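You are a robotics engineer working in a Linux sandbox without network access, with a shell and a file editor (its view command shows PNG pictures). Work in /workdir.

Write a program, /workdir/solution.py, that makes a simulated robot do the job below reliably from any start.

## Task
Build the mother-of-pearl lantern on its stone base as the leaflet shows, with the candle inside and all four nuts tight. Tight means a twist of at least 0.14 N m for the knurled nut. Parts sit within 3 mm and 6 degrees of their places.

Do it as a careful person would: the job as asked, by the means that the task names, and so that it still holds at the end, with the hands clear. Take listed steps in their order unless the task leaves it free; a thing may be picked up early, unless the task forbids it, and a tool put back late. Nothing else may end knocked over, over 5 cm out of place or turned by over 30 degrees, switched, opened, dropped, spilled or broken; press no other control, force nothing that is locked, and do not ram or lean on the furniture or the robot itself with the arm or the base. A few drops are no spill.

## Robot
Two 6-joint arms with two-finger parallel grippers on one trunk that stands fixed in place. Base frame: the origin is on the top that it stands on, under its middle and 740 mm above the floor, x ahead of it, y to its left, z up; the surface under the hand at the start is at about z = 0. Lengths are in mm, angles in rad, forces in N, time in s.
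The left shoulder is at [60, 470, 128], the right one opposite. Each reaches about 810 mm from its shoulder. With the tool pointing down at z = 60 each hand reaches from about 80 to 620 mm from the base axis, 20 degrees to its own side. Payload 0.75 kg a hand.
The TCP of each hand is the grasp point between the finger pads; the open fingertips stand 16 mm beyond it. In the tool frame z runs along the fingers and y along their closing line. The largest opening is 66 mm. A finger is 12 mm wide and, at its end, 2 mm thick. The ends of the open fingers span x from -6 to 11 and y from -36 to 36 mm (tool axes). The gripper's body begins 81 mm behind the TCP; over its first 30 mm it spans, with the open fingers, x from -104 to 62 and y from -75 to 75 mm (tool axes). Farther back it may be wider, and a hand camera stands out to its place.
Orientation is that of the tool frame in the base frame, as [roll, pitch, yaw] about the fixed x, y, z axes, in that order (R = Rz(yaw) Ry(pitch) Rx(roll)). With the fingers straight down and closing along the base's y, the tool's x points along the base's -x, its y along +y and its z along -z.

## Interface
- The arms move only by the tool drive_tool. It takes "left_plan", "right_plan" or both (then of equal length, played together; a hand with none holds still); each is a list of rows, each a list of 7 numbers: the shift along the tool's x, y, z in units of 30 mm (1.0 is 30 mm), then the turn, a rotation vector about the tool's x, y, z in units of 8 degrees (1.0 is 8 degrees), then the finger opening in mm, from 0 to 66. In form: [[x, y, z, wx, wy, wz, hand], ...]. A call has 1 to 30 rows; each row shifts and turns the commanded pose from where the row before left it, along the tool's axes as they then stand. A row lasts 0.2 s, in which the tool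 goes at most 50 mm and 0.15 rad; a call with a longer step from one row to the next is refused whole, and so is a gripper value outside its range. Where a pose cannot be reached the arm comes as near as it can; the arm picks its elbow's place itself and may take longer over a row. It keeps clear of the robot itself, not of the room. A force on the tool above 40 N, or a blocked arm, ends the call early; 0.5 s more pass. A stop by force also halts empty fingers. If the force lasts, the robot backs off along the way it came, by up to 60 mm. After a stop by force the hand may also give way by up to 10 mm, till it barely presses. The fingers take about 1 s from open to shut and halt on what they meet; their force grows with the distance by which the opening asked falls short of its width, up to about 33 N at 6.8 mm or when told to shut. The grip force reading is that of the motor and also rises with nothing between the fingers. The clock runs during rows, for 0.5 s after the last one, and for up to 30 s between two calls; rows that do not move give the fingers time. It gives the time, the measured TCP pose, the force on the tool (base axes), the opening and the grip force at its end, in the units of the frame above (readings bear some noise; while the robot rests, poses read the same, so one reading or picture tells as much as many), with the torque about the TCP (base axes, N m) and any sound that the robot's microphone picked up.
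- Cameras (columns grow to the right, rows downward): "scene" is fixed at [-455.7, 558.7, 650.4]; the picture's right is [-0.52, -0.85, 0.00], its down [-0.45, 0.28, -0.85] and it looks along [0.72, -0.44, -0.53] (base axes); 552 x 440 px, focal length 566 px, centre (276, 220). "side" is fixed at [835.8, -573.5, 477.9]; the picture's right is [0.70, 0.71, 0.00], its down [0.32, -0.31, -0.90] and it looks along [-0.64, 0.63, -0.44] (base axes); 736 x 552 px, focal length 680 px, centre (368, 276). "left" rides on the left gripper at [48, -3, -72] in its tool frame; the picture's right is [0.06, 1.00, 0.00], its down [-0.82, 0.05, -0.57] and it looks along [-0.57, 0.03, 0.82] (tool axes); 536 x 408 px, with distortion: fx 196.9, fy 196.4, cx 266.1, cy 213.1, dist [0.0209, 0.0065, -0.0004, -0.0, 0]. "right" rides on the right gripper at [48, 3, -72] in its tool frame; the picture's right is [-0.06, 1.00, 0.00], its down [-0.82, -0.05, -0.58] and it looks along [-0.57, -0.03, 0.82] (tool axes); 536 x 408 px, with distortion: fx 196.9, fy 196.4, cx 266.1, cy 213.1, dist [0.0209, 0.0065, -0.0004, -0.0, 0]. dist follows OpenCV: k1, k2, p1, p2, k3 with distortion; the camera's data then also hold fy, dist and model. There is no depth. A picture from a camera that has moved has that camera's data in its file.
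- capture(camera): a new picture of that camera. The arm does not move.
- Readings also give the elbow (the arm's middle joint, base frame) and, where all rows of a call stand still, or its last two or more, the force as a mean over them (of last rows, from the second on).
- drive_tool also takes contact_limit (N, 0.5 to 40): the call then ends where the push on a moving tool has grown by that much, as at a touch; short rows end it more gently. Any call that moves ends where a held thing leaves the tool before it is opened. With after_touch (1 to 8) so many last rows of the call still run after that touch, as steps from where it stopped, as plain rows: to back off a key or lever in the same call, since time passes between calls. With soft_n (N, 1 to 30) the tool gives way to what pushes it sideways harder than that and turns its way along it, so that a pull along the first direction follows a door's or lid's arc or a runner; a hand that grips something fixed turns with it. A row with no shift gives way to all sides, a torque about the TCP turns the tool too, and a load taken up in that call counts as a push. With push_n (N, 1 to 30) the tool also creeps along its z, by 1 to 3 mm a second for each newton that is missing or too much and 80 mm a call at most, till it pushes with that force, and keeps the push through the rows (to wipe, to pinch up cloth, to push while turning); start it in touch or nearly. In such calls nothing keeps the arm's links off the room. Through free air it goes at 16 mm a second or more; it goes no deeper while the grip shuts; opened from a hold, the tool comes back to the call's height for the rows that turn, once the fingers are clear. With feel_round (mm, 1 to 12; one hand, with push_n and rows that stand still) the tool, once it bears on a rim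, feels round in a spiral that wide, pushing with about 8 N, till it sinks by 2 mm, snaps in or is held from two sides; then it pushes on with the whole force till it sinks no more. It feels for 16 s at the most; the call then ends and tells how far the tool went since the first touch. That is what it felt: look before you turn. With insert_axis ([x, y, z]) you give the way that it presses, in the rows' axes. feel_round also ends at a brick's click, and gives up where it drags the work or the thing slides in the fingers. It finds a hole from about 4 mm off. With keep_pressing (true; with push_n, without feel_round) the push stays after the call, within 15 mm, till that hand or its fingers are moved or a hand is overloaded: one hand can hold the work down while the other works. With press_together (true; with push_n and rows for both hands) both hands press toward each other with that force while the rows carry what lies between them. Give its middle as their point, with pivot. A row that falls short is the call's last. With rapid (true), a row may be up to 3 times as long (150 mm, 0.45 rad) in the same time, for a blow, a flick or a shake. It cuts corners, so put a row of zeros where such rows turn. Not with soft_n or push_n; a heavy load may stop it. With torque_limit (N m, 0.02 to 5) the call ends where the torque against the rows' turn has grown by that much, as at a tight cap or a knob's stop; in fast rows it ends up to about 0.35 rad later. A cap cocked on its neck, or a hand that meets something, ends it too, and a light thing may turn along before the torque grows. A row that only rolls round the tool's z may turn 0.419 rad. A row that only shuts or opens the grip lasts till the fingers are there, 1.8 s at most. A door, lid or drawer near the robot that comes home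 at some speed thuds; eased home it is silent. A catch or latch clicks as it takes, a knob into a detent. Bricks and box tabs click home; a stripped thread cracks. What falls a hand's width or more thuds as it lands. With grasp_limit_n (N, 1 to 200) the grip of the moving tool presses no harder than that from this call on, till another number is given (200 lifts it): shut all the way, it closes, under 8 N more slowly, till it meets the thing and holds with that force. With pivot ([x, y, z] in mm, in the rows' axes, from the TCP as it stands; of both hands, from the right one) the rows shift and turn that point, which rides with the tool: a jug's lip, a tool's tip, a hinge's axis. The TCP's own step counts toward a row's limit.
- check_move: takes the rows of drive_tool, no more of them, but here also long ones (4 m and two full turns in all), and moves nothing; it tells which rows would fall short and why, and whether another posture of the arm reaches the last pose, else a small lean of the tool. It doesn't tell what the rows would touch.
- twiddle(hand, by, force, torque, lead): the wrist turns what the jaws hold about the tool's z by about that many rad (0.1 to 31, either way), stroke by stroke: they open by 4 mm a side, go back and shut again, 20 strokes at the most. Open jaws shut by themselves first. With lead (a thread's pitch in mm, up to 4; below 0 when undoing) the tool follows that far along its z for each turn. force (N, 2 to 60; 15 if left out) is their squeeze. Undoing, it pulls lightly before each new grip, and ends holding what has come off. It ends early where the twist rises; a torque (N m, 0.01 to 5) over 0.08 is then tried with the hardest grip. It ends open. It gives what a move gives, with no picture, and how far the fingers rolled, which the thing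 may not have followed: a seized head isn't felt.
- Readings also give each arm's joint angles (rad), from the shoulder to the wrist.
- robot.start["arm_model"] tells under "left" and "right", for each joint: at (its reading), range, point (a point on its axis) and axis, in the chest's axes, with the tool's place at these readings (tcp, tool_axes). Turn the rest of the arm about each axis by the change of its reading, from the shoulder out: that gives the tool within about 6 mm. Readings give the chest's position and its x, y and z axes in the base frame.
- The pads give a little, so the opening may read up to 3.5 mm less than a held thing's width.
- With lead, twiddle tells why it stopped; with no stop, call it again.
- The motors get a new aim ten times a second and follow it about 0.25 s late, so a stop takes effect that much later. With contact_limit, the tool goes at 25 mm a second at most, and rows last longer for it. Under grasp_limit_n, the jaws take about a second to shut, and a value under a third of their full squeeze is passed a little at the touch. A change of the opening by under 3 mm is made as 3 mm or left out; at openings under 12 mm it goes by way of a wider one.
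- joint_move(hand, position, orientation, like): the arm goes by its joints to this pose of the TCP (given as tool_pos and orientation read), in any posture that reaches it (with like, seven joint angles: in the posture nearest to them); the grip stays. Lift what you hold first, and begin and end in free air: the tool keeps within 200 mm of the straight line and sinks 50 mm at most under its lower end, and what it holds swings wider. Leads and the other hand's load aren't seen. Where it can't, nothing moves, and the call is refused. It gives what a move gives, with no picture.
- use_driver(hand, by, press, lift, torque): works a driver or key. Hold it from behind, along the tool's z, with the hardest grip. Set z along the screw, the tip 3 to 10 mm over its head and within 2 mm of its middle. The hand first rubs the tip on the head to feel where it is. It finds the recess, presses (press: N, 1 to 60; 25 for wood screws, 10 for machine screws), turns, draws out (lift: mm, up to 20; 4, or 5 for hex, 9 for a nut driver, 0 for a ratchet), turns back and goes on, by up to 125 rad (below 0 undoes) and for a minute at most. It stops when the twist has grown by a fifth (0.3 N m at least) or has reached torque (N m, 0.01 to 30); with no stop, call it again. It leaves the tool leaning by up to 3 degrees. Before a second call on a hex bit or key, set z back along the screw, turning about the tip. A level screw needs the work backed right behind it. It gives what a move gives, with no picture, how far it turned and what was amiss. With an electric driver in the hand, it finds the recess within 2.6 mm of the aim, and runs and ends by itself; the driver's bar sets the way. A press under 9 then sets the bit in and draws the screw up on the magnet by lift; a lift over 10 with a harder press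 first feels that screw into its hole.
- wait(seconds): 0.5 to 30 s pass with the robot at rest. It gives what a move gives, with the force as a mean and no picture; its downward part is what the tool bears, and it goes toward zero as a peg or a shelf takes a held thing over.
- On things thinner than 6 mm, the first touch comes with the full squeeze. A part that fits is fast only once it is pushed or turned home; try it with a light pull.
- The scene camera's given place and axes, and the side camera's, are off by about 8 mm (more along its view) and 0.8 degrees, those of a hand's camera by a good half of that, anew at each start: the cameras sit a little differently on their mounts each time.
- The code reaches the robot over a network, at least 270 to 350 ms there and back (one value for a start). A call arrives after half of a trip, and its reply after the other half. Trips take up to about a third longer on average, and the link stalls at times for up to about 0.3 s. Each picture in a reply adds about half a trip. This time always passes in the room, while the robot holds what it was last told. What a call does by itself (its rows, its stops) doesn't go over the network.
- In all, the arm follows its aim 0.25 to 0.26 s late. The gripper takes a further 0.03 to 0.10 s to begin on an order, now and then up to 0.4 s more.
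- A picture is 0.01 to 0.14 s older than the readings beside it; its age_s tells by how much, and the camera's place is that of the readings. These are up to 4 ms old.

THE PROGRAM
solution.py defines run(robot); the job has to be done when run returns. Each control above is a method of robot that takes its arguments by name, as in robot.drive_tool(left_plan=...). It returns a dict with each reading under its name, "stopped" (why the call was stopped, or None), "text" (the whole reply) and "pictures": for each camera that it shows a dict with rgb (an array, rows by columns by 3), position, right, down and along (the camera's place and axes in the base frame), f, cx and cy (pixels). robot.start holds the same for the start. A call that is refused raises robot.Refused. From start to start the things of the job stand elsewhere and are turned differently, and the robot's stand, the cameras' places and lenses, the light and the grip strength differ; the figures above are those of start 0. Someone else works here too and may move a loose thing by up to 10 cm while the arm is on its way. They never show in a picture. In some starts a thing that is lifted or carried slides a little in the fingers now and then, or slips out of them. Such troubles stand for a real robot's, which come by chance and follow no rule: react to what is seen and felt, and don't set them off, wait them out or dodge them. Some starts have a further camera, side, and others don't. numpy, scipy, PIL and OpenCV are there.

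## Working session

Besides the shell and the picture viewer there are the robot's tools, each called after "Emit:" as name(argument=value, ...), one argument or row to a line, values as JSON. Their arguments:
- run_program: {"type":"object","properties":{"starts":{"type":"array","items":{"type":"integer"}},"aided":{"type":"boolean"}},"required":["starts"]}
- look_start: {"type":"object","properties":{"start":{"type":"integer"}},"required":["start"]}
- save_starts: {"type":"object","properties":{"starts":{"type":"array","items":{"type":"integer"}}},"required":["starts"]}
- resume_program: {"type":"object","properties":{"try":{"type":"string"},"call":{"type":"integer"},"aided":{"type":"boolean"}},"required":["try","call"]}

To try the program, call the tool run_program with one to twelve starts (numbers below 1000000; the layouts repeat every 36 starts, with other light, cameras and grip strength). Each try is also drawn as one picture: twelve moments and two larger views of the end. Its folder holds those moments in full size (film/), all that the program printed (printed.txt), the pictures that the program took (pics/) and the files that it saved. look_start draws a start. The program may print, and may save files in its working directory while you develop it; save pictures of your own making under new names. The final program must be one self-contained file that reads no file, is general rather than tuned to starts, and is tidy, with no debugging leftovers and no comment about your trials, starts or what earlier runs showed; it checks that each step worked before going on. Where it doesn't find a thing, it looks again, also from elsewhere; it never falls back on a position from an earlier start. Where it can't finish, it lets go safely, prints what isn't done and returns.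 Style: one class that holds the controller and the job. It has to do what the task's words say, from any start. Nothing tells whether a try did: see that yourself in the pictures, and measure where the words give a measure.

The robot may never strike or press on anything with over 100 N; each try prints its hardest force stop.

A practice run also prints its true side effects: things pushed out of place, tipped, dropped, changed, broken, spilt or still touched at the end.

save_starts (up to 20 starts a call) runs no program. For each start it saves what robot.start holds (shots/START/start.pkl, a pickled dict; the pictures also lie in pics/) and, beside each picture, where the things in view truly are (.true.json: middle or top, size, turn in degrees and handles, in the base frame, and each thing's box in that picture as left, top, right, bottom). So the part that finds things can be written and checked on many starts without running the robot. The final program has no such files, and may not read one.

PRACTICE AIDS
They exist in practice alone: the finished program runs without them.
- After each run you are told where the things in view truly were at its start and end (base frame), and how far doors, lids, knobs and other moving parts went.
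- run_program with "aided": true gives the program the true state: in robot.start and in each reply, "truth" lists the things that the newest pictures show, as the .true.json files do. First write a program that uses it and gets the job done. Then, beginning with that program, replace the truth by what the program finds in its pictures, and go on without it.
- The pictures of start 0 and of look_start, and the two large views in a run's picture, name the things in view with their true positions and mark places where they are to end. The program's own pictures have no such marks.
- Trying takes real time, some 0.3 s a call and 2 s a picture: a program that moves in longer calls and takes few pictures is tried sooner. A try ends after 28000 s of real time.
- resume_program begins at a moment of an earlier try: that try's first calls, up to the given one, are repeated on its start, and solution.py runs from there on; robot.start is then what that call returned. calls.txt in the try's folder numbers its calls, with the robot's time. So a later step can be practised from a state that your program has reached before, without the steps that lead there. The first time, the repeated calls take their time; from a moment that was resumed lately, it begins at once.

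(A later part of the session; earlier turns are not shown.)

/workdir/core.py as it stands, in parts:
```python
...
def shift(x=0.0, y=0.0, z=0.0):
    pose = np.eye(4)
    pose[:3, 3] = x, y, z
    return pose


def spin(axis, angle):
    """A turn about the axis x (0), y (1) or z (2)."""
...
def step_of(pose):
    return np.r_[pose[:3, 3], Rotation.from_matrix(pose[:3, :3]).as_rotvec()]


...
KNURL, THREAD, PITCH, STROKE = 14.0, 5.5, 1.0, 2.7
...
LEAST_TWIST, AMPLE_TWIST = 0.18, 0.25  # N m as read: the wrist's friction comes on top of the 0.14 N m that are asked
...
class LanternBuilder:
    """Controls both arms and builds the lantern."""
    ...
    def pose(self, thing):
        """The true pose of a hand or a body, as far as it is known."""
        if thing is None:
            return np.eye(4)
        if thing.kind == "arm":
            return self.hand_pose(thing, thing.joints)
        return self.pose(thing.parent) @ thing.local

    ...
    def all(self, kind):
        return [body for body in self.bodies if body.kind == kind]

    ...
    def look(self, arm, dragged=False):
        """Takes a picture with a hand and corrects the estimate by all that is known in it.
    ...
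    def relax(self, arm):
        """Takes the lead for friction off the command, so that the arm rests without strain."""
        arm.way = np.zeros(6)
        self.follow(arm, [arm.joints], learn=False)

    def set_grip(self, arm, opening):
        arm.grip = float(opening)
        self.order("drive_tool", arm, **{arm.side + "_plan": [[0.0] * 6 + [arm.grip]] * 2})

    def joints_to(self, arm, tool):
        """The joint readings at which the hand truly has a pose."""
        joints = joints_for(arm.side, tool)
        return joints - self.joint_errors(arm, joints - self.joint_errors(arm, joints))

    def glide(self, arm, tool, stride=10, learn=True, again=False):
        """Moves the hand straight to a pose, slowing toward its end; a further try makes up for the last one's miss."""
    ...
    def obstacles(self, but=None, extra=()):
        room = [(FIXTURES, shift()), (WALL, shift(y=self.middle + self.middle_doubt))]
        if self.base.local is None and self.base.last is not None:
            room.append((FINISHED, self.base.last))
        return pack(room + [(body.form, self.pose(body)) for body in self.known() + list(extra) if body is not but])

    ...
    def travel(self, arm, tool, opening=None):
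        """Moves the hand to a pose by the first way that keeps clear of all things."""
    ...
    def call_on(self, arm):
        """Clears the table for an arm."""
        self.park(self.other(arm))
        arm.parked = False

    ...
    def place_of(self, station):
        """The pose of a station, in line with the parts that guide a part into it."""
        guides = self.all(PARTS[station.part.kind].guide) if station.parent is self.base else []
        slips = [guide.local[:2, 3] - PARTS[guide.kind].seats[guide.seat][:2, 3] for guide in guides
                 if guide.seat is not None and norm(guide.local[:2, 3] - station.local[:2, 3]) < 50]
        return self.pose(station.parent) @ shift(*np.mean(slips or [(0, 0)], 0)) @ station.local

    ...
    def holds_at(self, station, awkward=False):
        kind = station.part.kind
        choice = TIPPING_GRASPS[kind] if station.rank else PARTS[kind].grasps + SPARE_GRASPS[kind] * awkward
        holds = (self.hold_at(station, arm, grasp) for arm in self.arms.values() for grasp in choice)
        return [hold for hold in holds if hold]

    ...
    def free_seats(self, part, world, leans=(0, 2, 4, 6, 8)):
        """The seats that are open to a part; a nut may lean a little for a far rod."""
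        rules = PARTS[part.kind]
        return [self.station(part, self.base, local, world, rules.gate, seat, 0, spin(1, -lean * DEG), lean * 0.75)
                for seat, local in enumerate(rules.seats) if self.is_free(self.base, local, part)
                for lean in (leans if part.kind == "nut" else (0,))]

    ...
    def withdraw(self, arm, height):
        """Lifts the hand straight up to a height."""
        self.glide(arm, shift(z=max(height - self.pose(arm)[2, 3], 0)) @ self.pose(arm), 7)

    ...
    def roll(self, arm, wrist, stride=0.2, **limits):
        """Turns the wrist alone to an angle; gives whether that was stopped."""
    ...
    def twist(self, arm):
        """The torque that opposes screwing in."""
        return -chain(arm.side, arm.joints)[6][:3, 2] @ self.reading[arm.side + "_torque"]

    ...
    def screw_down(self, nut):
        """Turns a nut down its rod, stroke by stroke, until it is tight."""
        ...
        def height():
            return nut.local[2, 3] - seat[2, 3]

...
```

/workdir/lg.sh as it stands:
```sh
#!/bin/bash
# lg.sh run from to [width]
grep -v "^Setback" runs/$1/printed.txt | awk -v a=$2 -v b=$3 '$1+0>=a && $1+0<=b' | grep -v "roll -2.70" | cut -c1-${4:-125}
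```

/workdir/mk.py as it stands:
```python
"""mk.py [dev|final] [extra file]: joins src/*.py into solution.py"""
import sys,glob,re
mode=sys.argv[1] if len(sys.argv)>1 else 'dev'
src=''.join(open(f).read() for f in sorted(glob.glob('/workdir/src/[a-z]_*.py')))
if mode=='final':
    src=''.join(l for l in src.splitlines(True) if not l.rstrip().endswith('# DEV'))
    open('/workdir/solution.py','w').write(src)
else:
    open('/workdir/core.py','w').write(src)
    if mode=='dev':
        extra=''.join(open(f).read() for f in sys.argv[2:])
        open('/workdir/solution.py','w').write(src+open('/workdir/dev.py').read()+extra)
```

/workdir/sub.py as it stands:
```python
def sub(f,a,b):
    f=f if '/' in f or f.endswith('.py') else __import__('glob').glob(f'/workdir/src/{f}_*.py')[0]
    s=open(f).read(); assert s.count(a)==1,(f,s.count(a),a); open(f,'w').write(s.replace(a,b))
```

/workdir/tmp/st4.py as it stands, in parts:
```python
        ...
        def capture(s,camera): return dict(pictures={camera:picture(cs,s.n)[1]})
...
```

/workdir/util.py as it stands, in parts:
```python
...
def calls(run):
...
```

```bash
cd /workdir; grep -B16 "tight at" runs/029_start224/printed.txt | cut -c1-110 | tail -52
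```

```text
 805   roll -1.94 -> -1.953 20.8 [11.3, 14.3, 6.9] twist 0.21 
 806   roll -1.91 -> -1.932 20.8 [4.2, 5.5, 2.0] twist 0.24 
 807   roll -1.89 -> -1.908 20.8 [-3.3, -5.4, -5.3] twist 0.24 
 808   roll -1.86 -> -1.880 20.5 [3.8, 4.5, 1.4] twist 0.24 
 809   roll -1.84 -> -1.857 20.8 [4.3, 6.7, 0.4] twist 0.17 
 810   roll -1.81 -> -1.831 20.8 [-10.3, -15.4, -4.6] twist 0.20 
 811   roll -1.79 -> -1.803 20.8 [-16.7, -24.4, -10.9] twist 0.20 
 812   roll -1.76 -> -1.778 20.5 [1.9, 2.2, -0.1] twist 0.22 
 813   roll -1.74 -> -1.756 20.5 [-11.2, -15.8, -12.3] twist 0.15 
 814   roll -1.71 -> -1.730 20.5 [-4.1, -6.1, -6.5] twist 0.16 
 815   roll -1.69 -> -1.703 20.8 [5.0, 6.5, 2.7] twist 0.16 
 816   roll -1.66 -> -1.679 20.8 [-17.8, -23.2, -17.5] twist 0.14 
 817   roll -1.64 -> -1.656 20.8 [-3.3, -5.1, -6.2] twist 0.21 
 818   roll -1.61 -> -1.634 20.8 [-12.9, -17.3, -12.0] twist 0.19 
 820   roll -2.70 -> -2.691 35.8 [4.6, 7.0, 1.4] twist -0.04 
 821   tight at 0.5, twist 0.233 base (340.7 -1.8 0.0 | 0.0 0.0 -0.8)
--
 943   roll 2.70 -> -2.557 20.8 [-5.4, 11.5, -0.9] twist -0.16 STOP
 945   roll -2.54 -> -2.552 20.8 [2.8, -6.2, 2.3] twist 0.24 
 946   roll -2.51 -> -2.527 20.8 [-2.4, 2.0, 0.1] twist 0.25 
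 947   roll -2.49 -> -2.506 20.8 [3.7, -6.0, 4.2] twist 0.27 
 948   roll -2.46 -> -2.480 20.8 [4.4, -9.9, 6.5] twist 0.22 
 949   roll -2.44 -> -2.456 20.8 [5.9, -12.2, 8.0] twist 0.25 
 950   roll -2.41 -> -2.426 20.5 [-5.2, 9.1, -1.4] twist 0.18 
 951   roll -2.39 -> -2.409 20.5 [1.0, -1.1, 0.2] twist 0.24 
 952   roll -2.36 -> -2.379 20.5 [5.6, -12.4, 6.7] twist 0.21 
 953   roll -2.34 -> -2.351 20.5 [-1.8, 2.1, 0.1] twist 0.16 
 954   roll -2.31 -> -2.323 20.5 [-4.1, 5.9, 0.6] twist 0.17 
 955   roll -2.29 -> -2.302 20.5 [0.9, -2.3, 0.7] twist 0.16 
 956   roll -2.26 -> -2.272 20.8 [-3.2, 6.1, -0.5] twist 0.16 
 957   roll -2.24 -> -2.251 20.8 [1.6, -2.2, 1.1] twist 0.18 
 958   roll -2.21 -> -2.224 20.8 [-3.2, 5.2, -0.1] twist 0.17 
 960   roll -2.70 -> -2.695 35.8 [-1.8, 4.3, -2.1] twist -0.02 
 961   tight at 0.5, twist 0.246 base (339.8 -1.5 0.0 | 0.0 0.0 -0.2)
--
1076   roll 2.70 -> -2.143 21.0 [6.3, -7.5, 5.4] twist -0.15 STOP
1078   roll -2.12 -> -2.133 21.0 [-12.0, 16.6, -10.7] twist 0.19 
1079   roll -2.09 -> -2.110 21.0 [1.7, -3.9, 1.2] twist 0.23 
1080   roll -2.07 -> -2.087 21.0 [4.0, -6.5, 2.8] twist 0.18 
1081   roll -2.04 -> -2.063 21.0 [-9.1, 11.1, -7.8] twist 0.25 
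1082   roll -2.02 -> -2.033 21.0 [-11.7, 13.6, -8.9] twist 0.26 
1083   roll -1.99 -> -2.009 20.8 [-10.5, 13.9, -10.0] twist 0.19 
1084   roll -1.97 -> -1.984 20.8 [-5.3, 5.9, 0.2] twist 0.22 
1085   roll -1.94 -> -1.962 20.8 [9.6, -13.6, 8.0] twist 0.19 
1086   roll -1.92 -> -1.936 20.8 [8.8, -12.1, 7.8] twist 0.20 
1087   roll -1.89 -> -1.909 20.8 [-8.7, 10.6, -8.2] twist 0.16 
1088   roll -1.87 -> -1.880 20.8 [-10.7, 15.1, -9.3] twist 0.15 
1089   roll -1.84 -> -1.855 20.8 [-4.9, 6.4, 0.3] twist 0.17 
1090   roll -1.82 -> -1.827 21.0 [-10.6, 12.6, -6.2] twist 0.13 
1091   roll -1.79 -> -1.801 21.0 [-11.3, 14.5, -7.3] twist 0.17 
1093   roll -2.70 -> -2.691 36.0 [11.8, -14.1, 6.6] twist -0.03 
1094   tight at 0.2, twist 0.230 base (342.0 -0.2 0.0 | 0.0 0.0 -1.3)
```

```bash
cd /workdir; cat mkres.py; cat tmp/go2.py; ls runs/029_start224/ck1*; grep "roll 2.70 -> 2" runs/029_start224/printed.txt | awk '{print $NF}' | tr '\n' ' '; ./lg.sh 029_start220 54 66
```

```text
"""mkres.py run call extra.py : solution that resumes from the checkpoint at that call"""
import sys,base64,zlib,os
run,n=sys.argv[1],int(sys.argv[2])
data=base64.b85encode(zlib.compress(open(f'runs/{run}/ck{n:04d}.pkl','rb').read())).decode()
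body=open(sys.argv[3]).read() if len(sys.argv)>3 else "def go(s): s.build()\n"
open('tmp/_res.py','w').write(f'''
def main(robot):
    import base64, zlib
    open('ck{n:04d}.pkl','wb').write(zlib.decompress(base64.b85decode({data!r})))
    go(_resume(robot,'ck{n:04d}.pkl'))
'''+body)
os.system('python mk.py dev tmp/_res.py')
def go(s):
    try: s.build()
    finally: s.finish()
runs/029_start224/ck1012.pkl
runs/029_start224/ck1095.pkl
runs/029_start224/ck1107.pkl
0.07 0.07 0.06 0.06 0.08 0.02 0.09 0.09 0.02 0.05 0.10 0.06 0.07 0.08 0.04 0.05 0.06 -0.01 0.03 0.02 0.12 0.05 0.02 0.02 0.03 0.06 0.04 0.03   54 discover base 1 [ 341. -100.    0.] [0. 0. 1.] rank 0 [0.6, 0.61, 0.49, 0.59, 0.59, 0.73, 0.6, 0.56, 0.57, 0.76, 0.77]
  54 discover leaflet 1 [454.  -0.   0.] [0. 0. 1.] rank 0 [0.64, 0.63, 0.73, 0.69, 0.61, 0.59, 0.59, 0.66, 0.56, 0.59]
  54 discover post rack 1 [277. 154.   0.] [0. 0. 1.] rank 0 [0.76, 0.7, 0.62, 0.75, 0.7, 0.74, 0.46, 0.71, 0.67]
  54 discover panel rack 1 [380. 152.   0.] [0. 0. 1.] rank 0 [0.72, 0.59, 0.62, 0.55, 0.69, 0.68, 0.63, 0.66, 0.67, 0.75, 0.
  54 discover pane rack 1 [ 329. -342.    0.] [0. 0. 1.] rank 0 [0.85, 0.78, 0.74, 0.91, 0.79, 0.8, 0.95, 0.76, 0.85]
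  54 discover frame 1 [ 376. -524.   14.] [0. 0. 1.] rank 0 [0.71, 0.73, 0.36, 0.69, 0.68, 0.8, 0.7, 0.6]
  54 discover cowl 1 [180. 330.   0.] [0. 0. 1.] rank 0 [0.78, 0.9, 0.75, 0.7, 0.7, 0.78]
  54 discover candle 1 [ 82. 118.   0.] [0. 0. 1.] rank 0 [0.69, 0.79, 0.65, 0.76, 0.74]
  54 discover cup 1 [498. 284.   0.] [0. 0. 1.] rank 0 [0.84, 0.56, 0.76, 0.34, 0.76, 0.65, 0.74, 0.68]
  54 discover nut 1 [ 212. -235.    0.] [0. 0. 1.] rank 0 [1.22, 0.79, 1.1, 0.97, 1.19, 1.08]
  54 discover nut 2 [ 197. -367.    0.] [0. 0. 1.] rank 0 [1.08, 0.87, 1.22, 1.15]
  54 discover nut 3 [ 264. -523.    0.] [0. 0. 1.] rank 0 [1.03, 0.96, 0.93, 1.27, 1.17]
  54 discover nut 4 [171. -17.   0.] [0. 0. 1.] rank 0 [1.1, 0.99, 1.0, 1.28, 1.28, 1.22, 1.22]
  54 TAKE nut 2 right tilt 0 [ 197. -367.    0.] seat None q [ 0.65 -0.22  2.6   0.01  0.99  1.48] cost 1.8 drop 0
  56 STOP out of reach [ 202. -365.   66.]
  58 TROUBLE the right arm was stopped: out of reach
  58 TAKE nut 2 right tilt -12 [ 197. -367.    0.] seat None q [ 0.5  -0.2   2.58  0.16  1.02  0.44] cost 0.1 drop 0
  61 confirm 1.1540093099341355 1.1540093099341355
  63 take miss [-1.   1.  -0.8] [ 0.1 -0.  -0. ] share 0.94
  64 gripped 20.5 of 22.0 32.0
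  66 held (1.3 -0.2 1.7 | -0.0 -8.7 -0.1) share 1.04
  66 LEAVE nut 2 right tilt -21 [ 120. -100.    0.] seat None q [ 1.42  0.48  1.63 -0.02  1.45 -0.1 ] cost 0.0 drop 0
```

```bash
cd /workdir; cat > tmp/go3.py <<'E'
def go(s):
    for nut in s.all("nut"):
        stations = [st for st in s.free_seats(nut, s.obstacles(nut)) if st.seat == nut.seat]
        hold = min([h for st in stations for h in s.holds_at(st)], key=lambda h: h.cost)
        arm = hold.arm
        wrist = s.joints_to(arm, s.place_of(hold.station) @ hold.like @ hold.grasp.tool)[5]
        hold.like = hold.like @ spin(2, wrist)
        def tool(rise=0.0):
            knurl = s.pose(s.base) @ shift(*nut.local[:3, 3]) @ shift(z=KNURL + rise)
            return knurl @ hold.like @ shift(z=-KNURL) @ hold.grasp.tool @ shift(0, 0, -0.5)
        s.call_on(arm); s.travel(arm, tool(25), hold.grasp.opening); s.look(arm)
        for tries in range(4):
            miss = step_of(inv(tool()) @ s.pose(arm))
            if (abs(miss[:3]) < [0.9, 1.8, 3.2]).all(): break
            s.glide(arm, tool(), 5, again=tries > 0); s.look(arm)
        s.relax(arm)
        note, LanternBuilder.note = LanternBuilder.note, lambda *a: None
        free = []
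        for k in range(8):
            s.roll(arm, arm.aim[5] - 0.012); free.append(s.twist(arm))
        s.set_grip(arm, 0)
        tw = []
        for k in range(45):
            s.roll(arm, arm.aim[5] - (0.008 if k < 15 else 0.03)); tw.append(s.twist(arm))
        LanternBuilder.note = note
        print("UNDO", nut.name, nut.seat, "free %.3f" % np.mean(free[3:]), np.array(tw).reshape(-1, 3).mean(1).round(2))
        s.set_grip(arm, hold.grasp.opening); s.withdraw(arm, tool(25)[2, 3])
E
python mkres.py 029_start224 1095 tmp/go3.py; sed -n '1090,1098p' runs/029_start224/calls.txt | cut -c1-100
```

```text
1090 2192.3 s drive_tool
1091 2193.3 s drive_tool
1092 2194.7 s drive_tool
1093 2196.5 s drive_tool
1094 2196.8 s capture
1095 2199.3 s drive_tool
1096 2200.6 s joint_move
1097 2206.2 s drive_tool
1098 2206.5 s capture
```

Emit:
resume_program(
  try="029_start224",
  call=1095,
)

```text
start 224: the program ran to its end; ended at 2511 s after 256 calls; force stops 0; side effects: none; picture: runs/030_start224/film.png
truly, at the start (base frame, mm): candle cup middle [337.0, 364.0, 10.0], turned 104.0 degrees; pillar candle middle [543.0, 279.0, 20.0], turned -25.0 degrees; corner post middle [144.0, 253.0, 64.0], turned -81.0 degrees; corner post middle [153.0, 200.0, 64.0], turned -81.0 degrees; corner post middle [162.0, 146.0, 64.0], turned -81.0 degrees; corner post middle [171.0, 93.0, 64.0], turned -81.0 degrees; carved panel middle [368.0, 262.0, 25.0], turned -6.0 degrees; carved panel middle [363.0, 216.0, 25.0], turned -6.0 degrees; carved panel middle [358.0, 171.0, 25.0], turned -6.0 degrees; carved panel middle [353.0, 125.0, 25.0], turned -6.0 degrees; shell pane middle [409.0, -139.0, 34.0], turned 0.0 degrees; shell pane middle [409.0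, -185.0, 34.0], turned 0.0 degrees; shell pane middle [409.0, -231.0, 34.0], turned 0.0 degrees; shell pane middle [409.0, -277.0, 34.0], turned 0.0 degrees; top frame middle [407.0, -428.0, 19.0], turned -105.0 degrees; copper cowl middle [468.0, 401.0, 26.0], turned -155.0 degrees
truly, at the end (base frame, mm): candle cup middle [334.0, 0.0, 40.0], turned 27.0 degrees; pillar candle middle [334.0, 0.0, 54.0], turned -11.0 degrees; corner post middle [378.0, -44.0, 83.0], turned -92.0 degrees; corner post middle [380.0, 44.0, 83.0], turned -91.0 degrees; corner post middle [291.0, 45.0, 83.0], turned -91.0 degrees; corner post middle [290.0, -43.0, 83.0], turned -90.0 degrees; carved panel middle [336.0, 45.0, 56.0], turned -1.0 degrees; carved panel middle [334.0, -44.0, 56.0], turned 179.0 degrees; carved panel middle [379.0, -1.0, 56.0], turned -91.0 degrees; carved panel middle [291.0, 1.0, 56.0], turned -91.0 degrees; shell pane middle [336.0, 45.0, 105.0], turned -1.0 degrees; shell pane middle [379.0, 0.0, 105.0], turned 89.0 degrees; shell pane middle [334.0, -43.0, 105.0], turned -1.0 degrees; shell pane middle [290.0, 1.0, 105.0], turned 89.0 degrees; top frame middle [335.0, 0.0, 140.0], turned -1.0 degrees; copper cowl middle [468.0, 401.0, 26.0], turned -155.0 degrees
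UNDO nut 1 1 free -0.031 [-0.09 -0.19 -0.15 -0.21 -0.13 -0.13 -0.1  -0.04 -0.05 -0.05 -0.05 -0.07 -0.03 -0.05 -0.04]
UNDO nut 2 3 free -0.029 [-0.14 -0.17 -0.17 -0.16 -0.13 -0.14 -0.08 -0.07 -0.04 -0.05 -0.06 -0.06 -0.06 -0.06 -0.07]
UNDO nut 3 0 free -0.033 [-0.13 -0.2  -0.18 -0.18 -0.17 -0.16 -0.14 -0.11 -0.08 -0.1  -0.06 -0.07 -0.07 -0.06 -0.03]
UNDO nut 4 2 free -0.020 [-0.1  -0.17 -0.14 -0.18 -0.14 -0.18 -0.14 -0.12 -0.07 -0.06 -0.06 -0.06 -0.06 -0.06 -0.04]
calls 256 cpu 4
```

```bash
cd /workdir; cat > tmp/go3.py <<'E'
def go(s):
    def true_turn(nut, arm):
        out = s.robot.capture(camera=arm.side)
        T = out.get("truth"); T = T["things"] if isinstance(T, dict) else T
        p = s.pose(nut)[:2, 3]
        c = [t for t in T if "nut" in t["name"] and norm(np.array(t["centre"][:2]) - p) < 25]
        if not c: return None
        if not hasattr(s, "shown"): s.shown = 1; print(c[0])
        return next((v for k, v in c[0].items() if "turn" in k or "yaw" in k), None)
    for nut in s.all("nut")[::-1]:
        stations = [st for st in s.free_seats(nut, s.obstacles(nut)) if st.seat == nut.seat]
        hold = min([h for st in stations for h in s.holds_at(st)], key=lambda h: h.cost)
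        arm = hold.arm
        wrist = s.joints_to(arm, s.place_of(hold.station) @ hold.like @ hold.grasp.tool)[5]
        like = hold.like
        def tool(rise=0.0):
            knurl = s.pose(s.base) @ shift(*nut.local[:3, 3]) @ shift(z=KNURL + rise)
            return knurl @ hold.like @ shift(z=-KNURL) @ hold.grasp.tool @ shift(0, 0, -0.5)
        hold.like = like @ spin(2, wrist)
        s.call_on(arm); s.travel(arm, tool(25), hold.grasp.opening); s.look(arm)
        note, LanternBuilder.note = LanternBuilder.note, lambda *a: None
        for way, count in ((-1, 14), (1, 24), (1, 7), (1, 7), (-1, 14)):
            for tries in range(4):
                miss = step_of(inv(tool()) @ s.pose(arm))
                if (abs(miss[:3]) < [0.9, 1.8, 3.2]).all(): break
                s.glide(arm, tool(), 5, again=tries > 0); s.look(arm)
            s.relax(arm)
            rows = [(0, 0, true_turn(nut, arm))]
            s.set_grip(arm, 0); w0 = arm.joints[5]
            for k in range(count):
                tw = []
                for _ in range(4):
                    s.roll(arm, arm.aim[5] + way * 0.01); tw.append(s.twist(arm))
                rows.append((np.degrees(arm.joints[5] - w0), np.mean(tw), true_turn(nut, arm)))
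            s.set_grip(arm, hold.grasp.opening)
            rows.append((0, 0, true_turn(nut, arm)))
            print(nut.name, way, " ".join("%.0f/%.2f/%s" % r for r in rows), flush=True)
            s.roll(arm, 0.0); s.look(arm, dragged=True)
        LanternBuilder.note = note
        s.withdraw(arm, tool(25)[2, 3])
        if nut.name == "nut 3": break
E
python mkres.py 029_start224 1095 tmp/go3.py
```

```text
(no output)
```

Emit:
resume_program(
  try="029_start224",
  call=1095,
  aided=true,
)

```text
start 224: the program ran to its end; ended at 2901 s after 750 calls; force stops 0; side effects: none; picture: runs/031_start224/film.png
truly, at the start (base frame, mm): candle cup middle [337.0, 364.0, 10.0], turned 104.0 degrees; pillar candle middle [543.0, 279.0, 20.0], turned -25.0 degrees; corner post middle [144.0, 253.0, 64.0], turned -81.0 degrees; corner post middle [153.0, 200.0, 64.0], turned -81.0 degrees; corner post middle [162.0, 146.0, 64.0], turned -81.0 degrees; corner post middle [171.0, 93.0, 64.0], turned -81.0 degrees; carved panel middle [368.0, 262.0, 25.0], turned -6.0 degrees; carved panel middle [363.0, 216.0, 25.0], turned -6.0 degrees; carved panel middle [358.0, 171.0, 25.0], turned -6.0 degrees; carved panel middle [353.0, 125.0, 25.0], turned -6.0 degrees; shell pane middle [409.0, -139.0, 34.0], turned 0.0 degrees; shell pane middle [409.0, -185.0, 34.0], turned 0.0 degrees; shell pane middle [409.0, -231.0, 34.0], turned 0.0 degrees; shell pane middle [409.0, -277.0, 34.0], turned 0.0 degrees; top frame middle [407.0, -428.0, 19.0], turned -105.0 degrees; copper cowl middle [468.0, 401.0, 26.0], turned -155.0 degrees
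truly, at the end (base frame, mm): pillar candle middle [334.0, 0.0, 54.0], turned -11.0 degrees; corner post middle [378.0, -43.0, 83.0], turned -92.0 degrees; corner post middle [379.0, 45.0, 83.0], turned -91.0 degrees; corner post middle [291.0, 45.0, 83.0], turned -91.0 degrees; corner post middle [290.0, -42.0, 83.0], turned -90.0 degrees; carved panel middle [336.0, 45.0, 56.0], turned -1.0 degrees; carved panel middle [335.0, -43.0, 56.0], turned 179.0 degrees; carved panel middle [378.0, 0.0, 56.0], turned -90.0 degrees; carved panel middle [291.0, 2.0, 56.0], turned -90.0 degrees; shell pane middle [335.0, 46.0, 105.0], turned 0.0 degrees; shell pane middle [379.0, 1.0, 105.0], turned 90.0 degrees; shell pane middle [334.0, -43.0, 105.0], turned -1.0 degrees; shell pane middle [290.0, 2.0, 105.0], turned 90.0 degrees; top frame middle [334.0, 1.0, 140.0], turned -1.0 degrees; copper cowl middle [468.0, 401.0, 26.0], turned -155.0 degrees; knurled nut middle [379.0, 44.0, 155.0], turned -169.0 degrees
one -11/-0.10/None -13/-0.09/None -15/-0.08/None -18/-0.06/None -20/-0.04/None -23/-0.06/None -25/-0.06/None -27/-0.05/None -29/-0.04/None -32/-0.05/None 0/0.00/None
nut 3 1 0/0.00/None 2/0.07/None 4/0.06/None 7/0.06/None 9/0.07/None 11/0.08/None 13/0.07/None 15/0.08/None 18/0.08/None 20/0.09/None 22/0.11/None 24/0.13/None 27/0.14/None 29/0.16/None 31/0.15/None 33/0.17/None 35/0.17/None 38/0.19/None 40/0.19/None 43/0.22/None 45/0.21/None 47/0.19/None 49/0.19/None 52/0.19/None 54/0.19/None 0/0.00/None
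nut 3 1 0/0.00/None 1/0.15/None 3/0.15/None 6/0.17/None 8/0.20/None 10/0.21/None 13/0.22/None 15/0.20/None 0/0.00/None
nut 3 1 0/0.00/None 1/0.17/None 4/0.16/None 6/0.14/None 8/0.15/None 11/0.19/None 13/0.19/None 15/0.22/None 0/0.00/None
nut 3 -1 0/0.00/None -1/-0.14/None -4/-0.16/None -6/-0.16/None -8/-0.18/None -11/-0.19/None -13/-0.22/None -15/-0.19/None -17/-0.21/None -20/-0.22/None -22/-0.21/None -24/-0.22/None -26/-0.16/None -29/-0.15/None -31/-0.13/None 0/0.00/None
calls 750 cpu 7
```

```bash
cd /workdir; sed 's#/None##g' runs/031_start224/printed.txt | cut -c1-420; python - <<'E'
import sys; sys.path[:0]=['/workdir']
from lab import *
cs=calls('031_start224')[1]
c=[c for c in cs if c[0]=='capture'][5][2]
print([k for k in c if 'left' not in k and 'right' not in k]); print(str(c.get('truth'))[:600])
E
```

```text
{'name': 'knurled nut', 'centre': [380.0, 43.0, 155.0], 'size': [22.0, 22.0, 21.0], 'yaw': -175.0, 'tilt': 0, 'foot_top_z': [145.0, 166.0]}
nut 4 -1 0/0.00/-175.0 -1/-0.16/-174.0 -4/-0.18/-173.0 -6/-0.14/-171.0 -8/-0.15/-169.0 -11/-0.13/-167.0 -13/-0.13/-166.0 -15/-0.12/-163.0 -18/-0.11/-161.0 -20/-0.08/-159.0 -22/-0.07/-156.0 -25/-0.07/-154.0 -27/-0.05/-152.0 -30/-0.06/-150.0 -32/-0.03/-147.0 0/0.00/-147.0
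nut 4 1 0/0.00/-147.0 2/0.06/-149.0 4/0.08/-151.0 6/0.05/-154.0 9/0.08/-156.0 11/0.08/-158.0 13/0.09/-160.0 16/0.11/-162.0 18/0.11/-164.0 20/0.15/-166.0 22/0.15/-168.0 24/0.17/-170.0 26/0.20/-171.0 29/0.18/-172.0 31/0.17/-173.0 34/0.18/-174.0 36/0.16/-175.0 38/0.14/-175.0 41/0.13/-175.0 43/0.14/-176.0 45/0.16/-176.0 47/0.16/-177.0 49/0.20/-177.0 52/0.20/-178.0 54/0.20/-179.0 0/0.00/-179.0
nut 4 1 0/0.00/-179.0 1/0.20/-180.0 4/0.20/180.0 6/0.16/179.0 9/0.14/179.0 11/0.13/179.0 13/0.15/179.0 15/0.18/178.0 0/0.00/178.0
nut 4 1 0/0.00/178.0 1/0.21/178.0 3/0.25/177.0 6/0.24/176.0 8/0.23/175.0 11/0.18/175.0 13/0.16/175.0 15/0.16/175.0 0/0.00/175.0
nut 4 -1 0/0.00/175.0 -1/-0.15/175.0 -3/-0.21/176.0 -6/-0.23/177.0 -8/-0.23/179.0 -11/-0.21/-180.0 -13/-0.18/-179.0 -15/-0.20/-177.0 -18/-0.18/-176.0 -20/-0.16/-175.0 -22/-0.18/-174.0 -24/-0.18/-173.0 -27/-0.14/-172.0 -29/-0.16/-170.0 -31/-0.15/-169.0 0/0.00/-169.0
nut 3 -1 0/0.00 -1/-0.15 -4/-0.14 -6/-0.14 -8/-0.10 -11/-0.10 -13/-0.09 -15/-0.08 -18/-0.06 -20/-0.04 -23/-0.06 -25/-0.06 -27/-0.05 -29/-0.04 -32/-0.05 0/0.00
nut 3 1 0/0.00 2/0.07 4/0.06 7/0.06 9/0.07 11/0.08 13/0.07 15/0.08 18/0.08 20/0.09 22/0.11 24/0.13 27/0.14 29/0.16 31/0.15 33/0.17 35/0.17 38/0.19 40/0.19 43/0.22 45/0.21 47/0.19 49/0.19 52/0.19 54/0.19 0/0.00
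nut 3 1 0/0.00 1/0.15 3/0.15 6/0.17 8/0.20 10/0.21 13/0.22 15/0.20 0/0.00
nut 3 1 0/0.00 1/0.17 4/0.16 6/0.14 8/0.15 11/0.19 13/0.19 15/0.22 0/0.00
nut 3 -1 0/0.00 -1/-0.14 -4/-0.16 -6/-0.16 -8/-0.18 -11/-0.19 -13/-0.22 -15/-0.19 -17/-0.21 -20/-0.22 -22/-0.21 -24/-0.22 -26/-0.16 -29/-0.15 -31/-0.13 0/0.00
calls 750 cpu 7                                                                                                                                                                                                                                                                                                                                                                                                                     
['stopped', 'text', 'taken', 'truth', 'pictures']
[{'name': 'pillar candle', 'centre': [334.0, 0.0, 54.0], 'size': [36.0, 36.0, 40.0], 'yaw': -11.0, 'tilt': 0, 'foot_top_z': [34.0, 74.0]}, {'name': 'corner post', 'centre': [378.0, -44.0, 83.0], 'size': [22.0, 22.0, 104.0], 'yaw': -92.0, 'tilt': 0, 'foot_top_z': [31.0, 135.0]}, {'name': 'corner post', 'centre': [380.0, 44.0, 83.0], 'size': [22.0, 22.0, 104.0], 'yaw': -92.0, 'tilt': 0, 'foot_top_z': [31.0, 135.0]}, {'name': 'corner post', 'centre': [291.0, 45.0, 83.0], 'size': [22.0, 22.0, 104.0], 'yaw': -91.0, 'tilt': 0, 'foot_top_z': [31.0, 135.0]}, {'name': 'corner post', 'centre': [290.0, -
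```

```bash
cd /workdir; for d in runs/02[4689]_start*; do grep -h "gripped" $d/printed.txt | awk '{s+=$NF;n++} END{printf "%.0f ",s/n}'; done | tr ' ' '\n' | sort -n | tr '\n' ' '; echo; python - <<'E'
from sub import sub
sub('h','while len(twists) < 14 and','while len(twists) < 20 and')
sub('h','''        wanted = LEAST_TWIST + 0.04
        for _ in range(14):''','''        firm_strokes = 0
        for _ in range(16):''')
sub('h','''            if twist > wanted and height() < 2.5:
''','''            firm_strokes += twist > LEAST_TWIST
            if (twist > AMPLE_TWIST or firm_strokes >= 3) and height() < 2.5:
''')
sub('h','''            if twist > LEAST_TWIST:
                wanted = max(wanted - 0.02, LEAST_TWIST)
''','')
sub('h','''"""Turns a nut down its rod, stroke by stroke, until it is tight."""''','''"""Turns a nut down its rod, stroke by stroke, until the twist is ample or as high as the pads can bring it."""''')
sub('b','LEAST_TWIST, AMPLE_TWIST = 0.18, 0.25','LEAST_TWIST, AMPLE_TWIST = 0.18, 0.29')
E
cat > tmp/go3.py <<'E'
def go(s):
    def true_turn(nut, arm):
        T = s.robot.capture(camera=arm.side).get("truth") or []
        p = s.pose(nut)[:2, 3]
        c = [t for t in T if "nut" in t["name"] and norm(np.array(t["centre"][:2]) - p) < 25]
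        return "/%.0f" % (-c[0]["yaw"] % 360) if c else ""
    def undo(nut, count):
        stations = [st for st in s.free_seats(nut, s.obstacles(nut)) if st.seat == nut.seat]
        hold = min([h for st in stations for h in s.holds_at(st)], key=lambda h: h.cost)
        arm = hold.arm
        wrist = s.joints_to(arm, s.place_of(hold.station) @ hold.like @ hold.grasp.tool)[5]
        def tool(rise=0.0):
            knurl = s.pose(s.base) @ shift(*nut.local[:3, 3]) @ shift(z=KNURL + rise)
            return knurl @ hold.like @ shift(z=-KNURL) @ hold.grasp.tool @ shift(0, 0, -0.5)
        hold.like = hold.like @ spin(2, wrist)
        s.call_on(arm); s.travel(arm, tool(25), hold.grasp.opening); s.look(arm)
        note, LanternBuilder.note = LanternBuilder.note, lambda *a: None
        for tries in range(4):
            miss = step_of(inv(tool()) @ s.pose(arm))
            if (abs(miss[:3]) < [0.9, 1.8, 3.2]).all(): break
            s.glide(arm, tool(), 5, again=tries > 0); s.look(arm)
        s.relax(arm)
        rows = [(0, 0, true_turn(nut, arm))]
        s.set_grip(arm, 0); w0 = arm.joints[5]
        for k in range(count):
            tw = []
            for _ in range(4):
                s.roll(arm, arm.aim[5] - 0.02); tw.append(s.twist(arm))
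            rows.append((np.degrees(w0 - arm.joints[5]), -np.mean(tw), true_turn(nut, arm)))
            if k > 3 and rows[-1][1] + rows[-2][1] < 0.12: break
        s.set_grip(arm, hold.grasp.opening)
        print("UNDO", nut.name, " ".join("%.0f/%.2f%s" % r for r in rows), flush=True)
        s.look(arm, dragged=True)
        LanternBuilder.note = note
        s.withdraw(arm, tool(25)[2, 3])
    for nut in s.all("nut")[::-1]:
        undo(nut, 18)
        s.screw_down(nut)
        undo(nut, 22)
    print(" " * 1500)
E
python mkres.py 029_start224 1095 tmp/go3.py
```

```text
21 22 23 23 23 24 24 25 26 26 26 26 26 27 27 27 28 28 28 30 30 30 30 31 32 32 32 33 33 33 33 33 33 33 33 33 33 33 33 33 33 33 33 33 33 33 33 33 
```

Emit:
resume_program(
  try="029_start224",
  call=1095,
  aided=true,
)

```text
start 224: the program ran to its end; ended at 3345 s after 1064 calls; force stops 0; side effects: none; picture: runs/032_start224/film.png
truly, at the start (base frame, mm): candle cup middle [337.0, 364.0, 10.0], turned 104.0 degrees; pillar candle middle [543.0, 279.0, 20.0], turned -25.0 degrees; corner post middle [144.0, 253.0, 64.0], turned -81.0 degrees; corner post middle [153.0, 200.0, 64.0], turned -81.0 degrees; corner post middle [162.0, 146.0, 64.0], turned -81.0 degrees; corner post middle [171.0, 93.0, 64.0], turned -81.0 degrees; carved panel middle [368.0, 262.0, 25.0], turned -6.0 degrees; carved panel middle [363.0, 216.0, 25.0], turned -6.0 degrees; carved panel middle [358.0, 171.0, 25.0], turned -6.0 degrees; carved panel middle [353.0, 125.0, 25.0], turned -6.0 degrees; shell pane middle [409.0, -139.0, 34.0], turned 0.0 degrees; shell pane middle [409.0, -185.0, 34.0], turned 0.0 degrees; shell pane middle [409.0, -231.0, 34.0], turned 0.0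 degrees; shell pane middle [409.0, -277.0, 34.0], turned 0.0 degrees; top frame middle [407.0, -428.0, 19.0], turned -105.0 degrees; copper cowl middle [468.0, 401.0, 26.0], turned -155.0 degrees
truly, at the end (base frame, mm): corner post middle [378.0, -46.0, 83.0], turned -93.0 degrees; corner post middle [380.0, 42.0, 83.0], turned -92.0 degrees; corner post middle [292.0, 45.0, 83.0], turned -92.0 degrees; corner post middle [290.0, -43.0, 83.0], turned -91.0 degrees; carved panel middle [337.0, 44.0, 56.0], turned -2.0 degrees; carved panel middle [334.0, -45.0, 56.0], turned 178.0 degrees; carved panel middle [379.0, -2.0, 56.0], turned -92.0 degrees; carved panel middle [291.0, 1.0, 56.0], turned -91.0 degrees; shell pane middle [336.0, 44.0, 105.0], turned -2.0 degrees; shell pane middle [380.0, -2.0, 105.0], turned 89.0 degrees; shell pane middle [334.0, -44.0, 105.0], turned -2.0 degrees; shell pane middle [291.0, 1.0, 105.0], turned 89.0 degrees; top frame middle [335.0, -1.0, 140.0], turned -2.0 degrees; copper cowl middle [468.0, 401.0, 26.0], turned -155.0 degrees; knurled nut middle [380.0, 42.0, 156.0], turned -121.0 degrees; knurled nut middle [290.0, -43.0, 156.0], turned -73.0 degrees
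                                                                                                                                                                                                                                                                                                                                                                                                                                                                                                                                                                                                                                                                                                                                                                                                                                                                                                                                                                                                                    
calls 1064 cpu 19
```

```bash
cd /workdir; grep -E "UNDO|tight at|Error|STOP" runs/032_start224/printed.txt | cut -c1-330
```

```text
UNDO nut 4 0/0.00/175 3/0.20/172 8/0.14/167 13/0.09/162 18/0.08/158 22/0.08/154 27/0.04/149
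1144   roll 2.70 -> -2.108 20.8 [5.8, -6.1, 4.3] twist -0.16 STOP
1175   roll 2.70 -> -2.641 21.0 [3.3, -4.4, 2.1] twist -0.20 STOP
1208   roll 2.70 -> -2.571 20.8 [7.1, -8.4, 5.6] twist -0.20 STOP
1232   tight at 0.2, twist 0.245 base (342.3 -1.0 0.0 | 0.0 0.0 -1.3)
UNDO nut 4 0/0.00/183 3/0.16/182 8/0.20/181 13/0.18/180 18/0.20/179 22/0.16/178 27/0.17/177 31/0.20/175 36/0.22 41/0.16 45/0.08 50/0.09 54/0.08 59/0.07 64/0.06 69/0.07 73/0.08 78/0.07 82/0.06 87/0.05
UNDO nut 3 0/0.00 4/0.16 9/0.11 13/0.08 18/0.07 23/0.06 27/0.05
1392   roll 2.70 -> -2.199 20.8 [0.0, -0.4, 0.9] twist -0.21 STOP
1423   roll 2.70 -> -2.658 20.8 [-0.3, -1.2, 0.7] twist -0.20 STOP
1450   roll 2.70 -> -2.616 20.8 [-0.4, 0.4, 0.3] twist -0.18 STOP
1474   tight at 0.7, twist 0.221 base (342.2 -0.9 0.0 | 0.0 0.0 -1.6)
UNDO nut 3 0/0.00 4/0.16 8/0.18 13/0.22 17/0.24 22/0.20 27/0.16 31/0.18 36/0.21 41/0.18 45/0.11 50/0.09 55/0.09 59/0.07 64/0.07 69/0.08 73/0.06 78/0.09 83/0.05 87/0.06
UNDO nut 2 0/0.00 4/0.22 8/0.21 13/0.18 18/0.16 22/0.17 27/0.17 32/0.15 36/0.12 41/0.12 45/0.10 50/0.08 55/0.09 59/0.05 64/0.06
1672   roll 2.70 -> -2.014 20.8 [-5.5, 10.8, -1.2] twist -0.19 STOP
1699   roll 2.70 -> -2.524 20.8 [-1.0, 1.4, 0.2] twist -0.15 STOP
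1728   roll 2.70 -> -2.672 20.5 [-5.5, 11.0, -1.1] twist -0.19 STOP
1752   tight at 0.5, twist 0.272 base (342.5 -0.7 0.0 | 0.0 0.0 -1.4)
UNDO nut 2 0/0.00 4/0.21 8/0.17 13/0.18 17/0.21 22/0.23 27/0.24 31/0.19 36/0.16 40/0.16 45/0.16 50/0.14 55/0.12 59/0.11 64/0.10 69/0.08 73/0.06 78/0.07 82/0.04
UNDO nut 1 0/0.00 4/0.18 8/0.18 13/0.21 18/0.18 23/0.14 27/0.13 32/0.09 36/0.10 41/0.09 46/0.08 50/0.07 55/0.05 60/0.07 64/0.07 69/0.06 73/0.05
1959   roll 2.70 -> -1.651 20.8 [-1.4, -1.2, -0.3] twist -0.18 STOP
1990   roll 2.70 -> -2.508 20.8 [0.8, 3.6, 1.2] twist -0.20 STOP
2021   roll 2.70 -> -2.644 20.8 [2.5, 4.3, 1.5] twist -0.19 STOP
2045   tight at 0.5, twist 0.187 base (342.8 -1.6 0.0 | 0.0 0.0 -2.0)
UNDO nut 1 0/0.00 4/0.21 9/0.19 13/0.14 17/0.20 22/0.22 27/0.18 31/0.16 36/0.17 40/0.14 45/0.18 50/0.13 54/0.11 59/0.11 64/0.10 68/0.08 73/0.07 78/0.06 82/0.08 87/0.07 92/0.05
```

```bash
cd /workdir; python - <<'E'
import sys,re,collections; sys.path[:0]=['/workdir']
from lab import *
C=collections.Counter()
for d in sorted(glob.glob('runs/02[89]_start*')+glob.glob('runs/03*_start*')):
    for n,k,o in calls(d.split('/')[1])[1]:
        if isinstance(o,dict):
            for l in o['text'].split('\n'):
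                if re.search('sound|heard|crack|thud|click',l): C[re.sub(r'[\d.]+','#',l)[:90]]+=1
print(C.most_common(10))
E
python mk.py dev; rm -rf tmp/src_033; cp -r src tmp/src_033; awk 'length>120' src/*.py | grep -v "# DEV"
```

```text
[]
```

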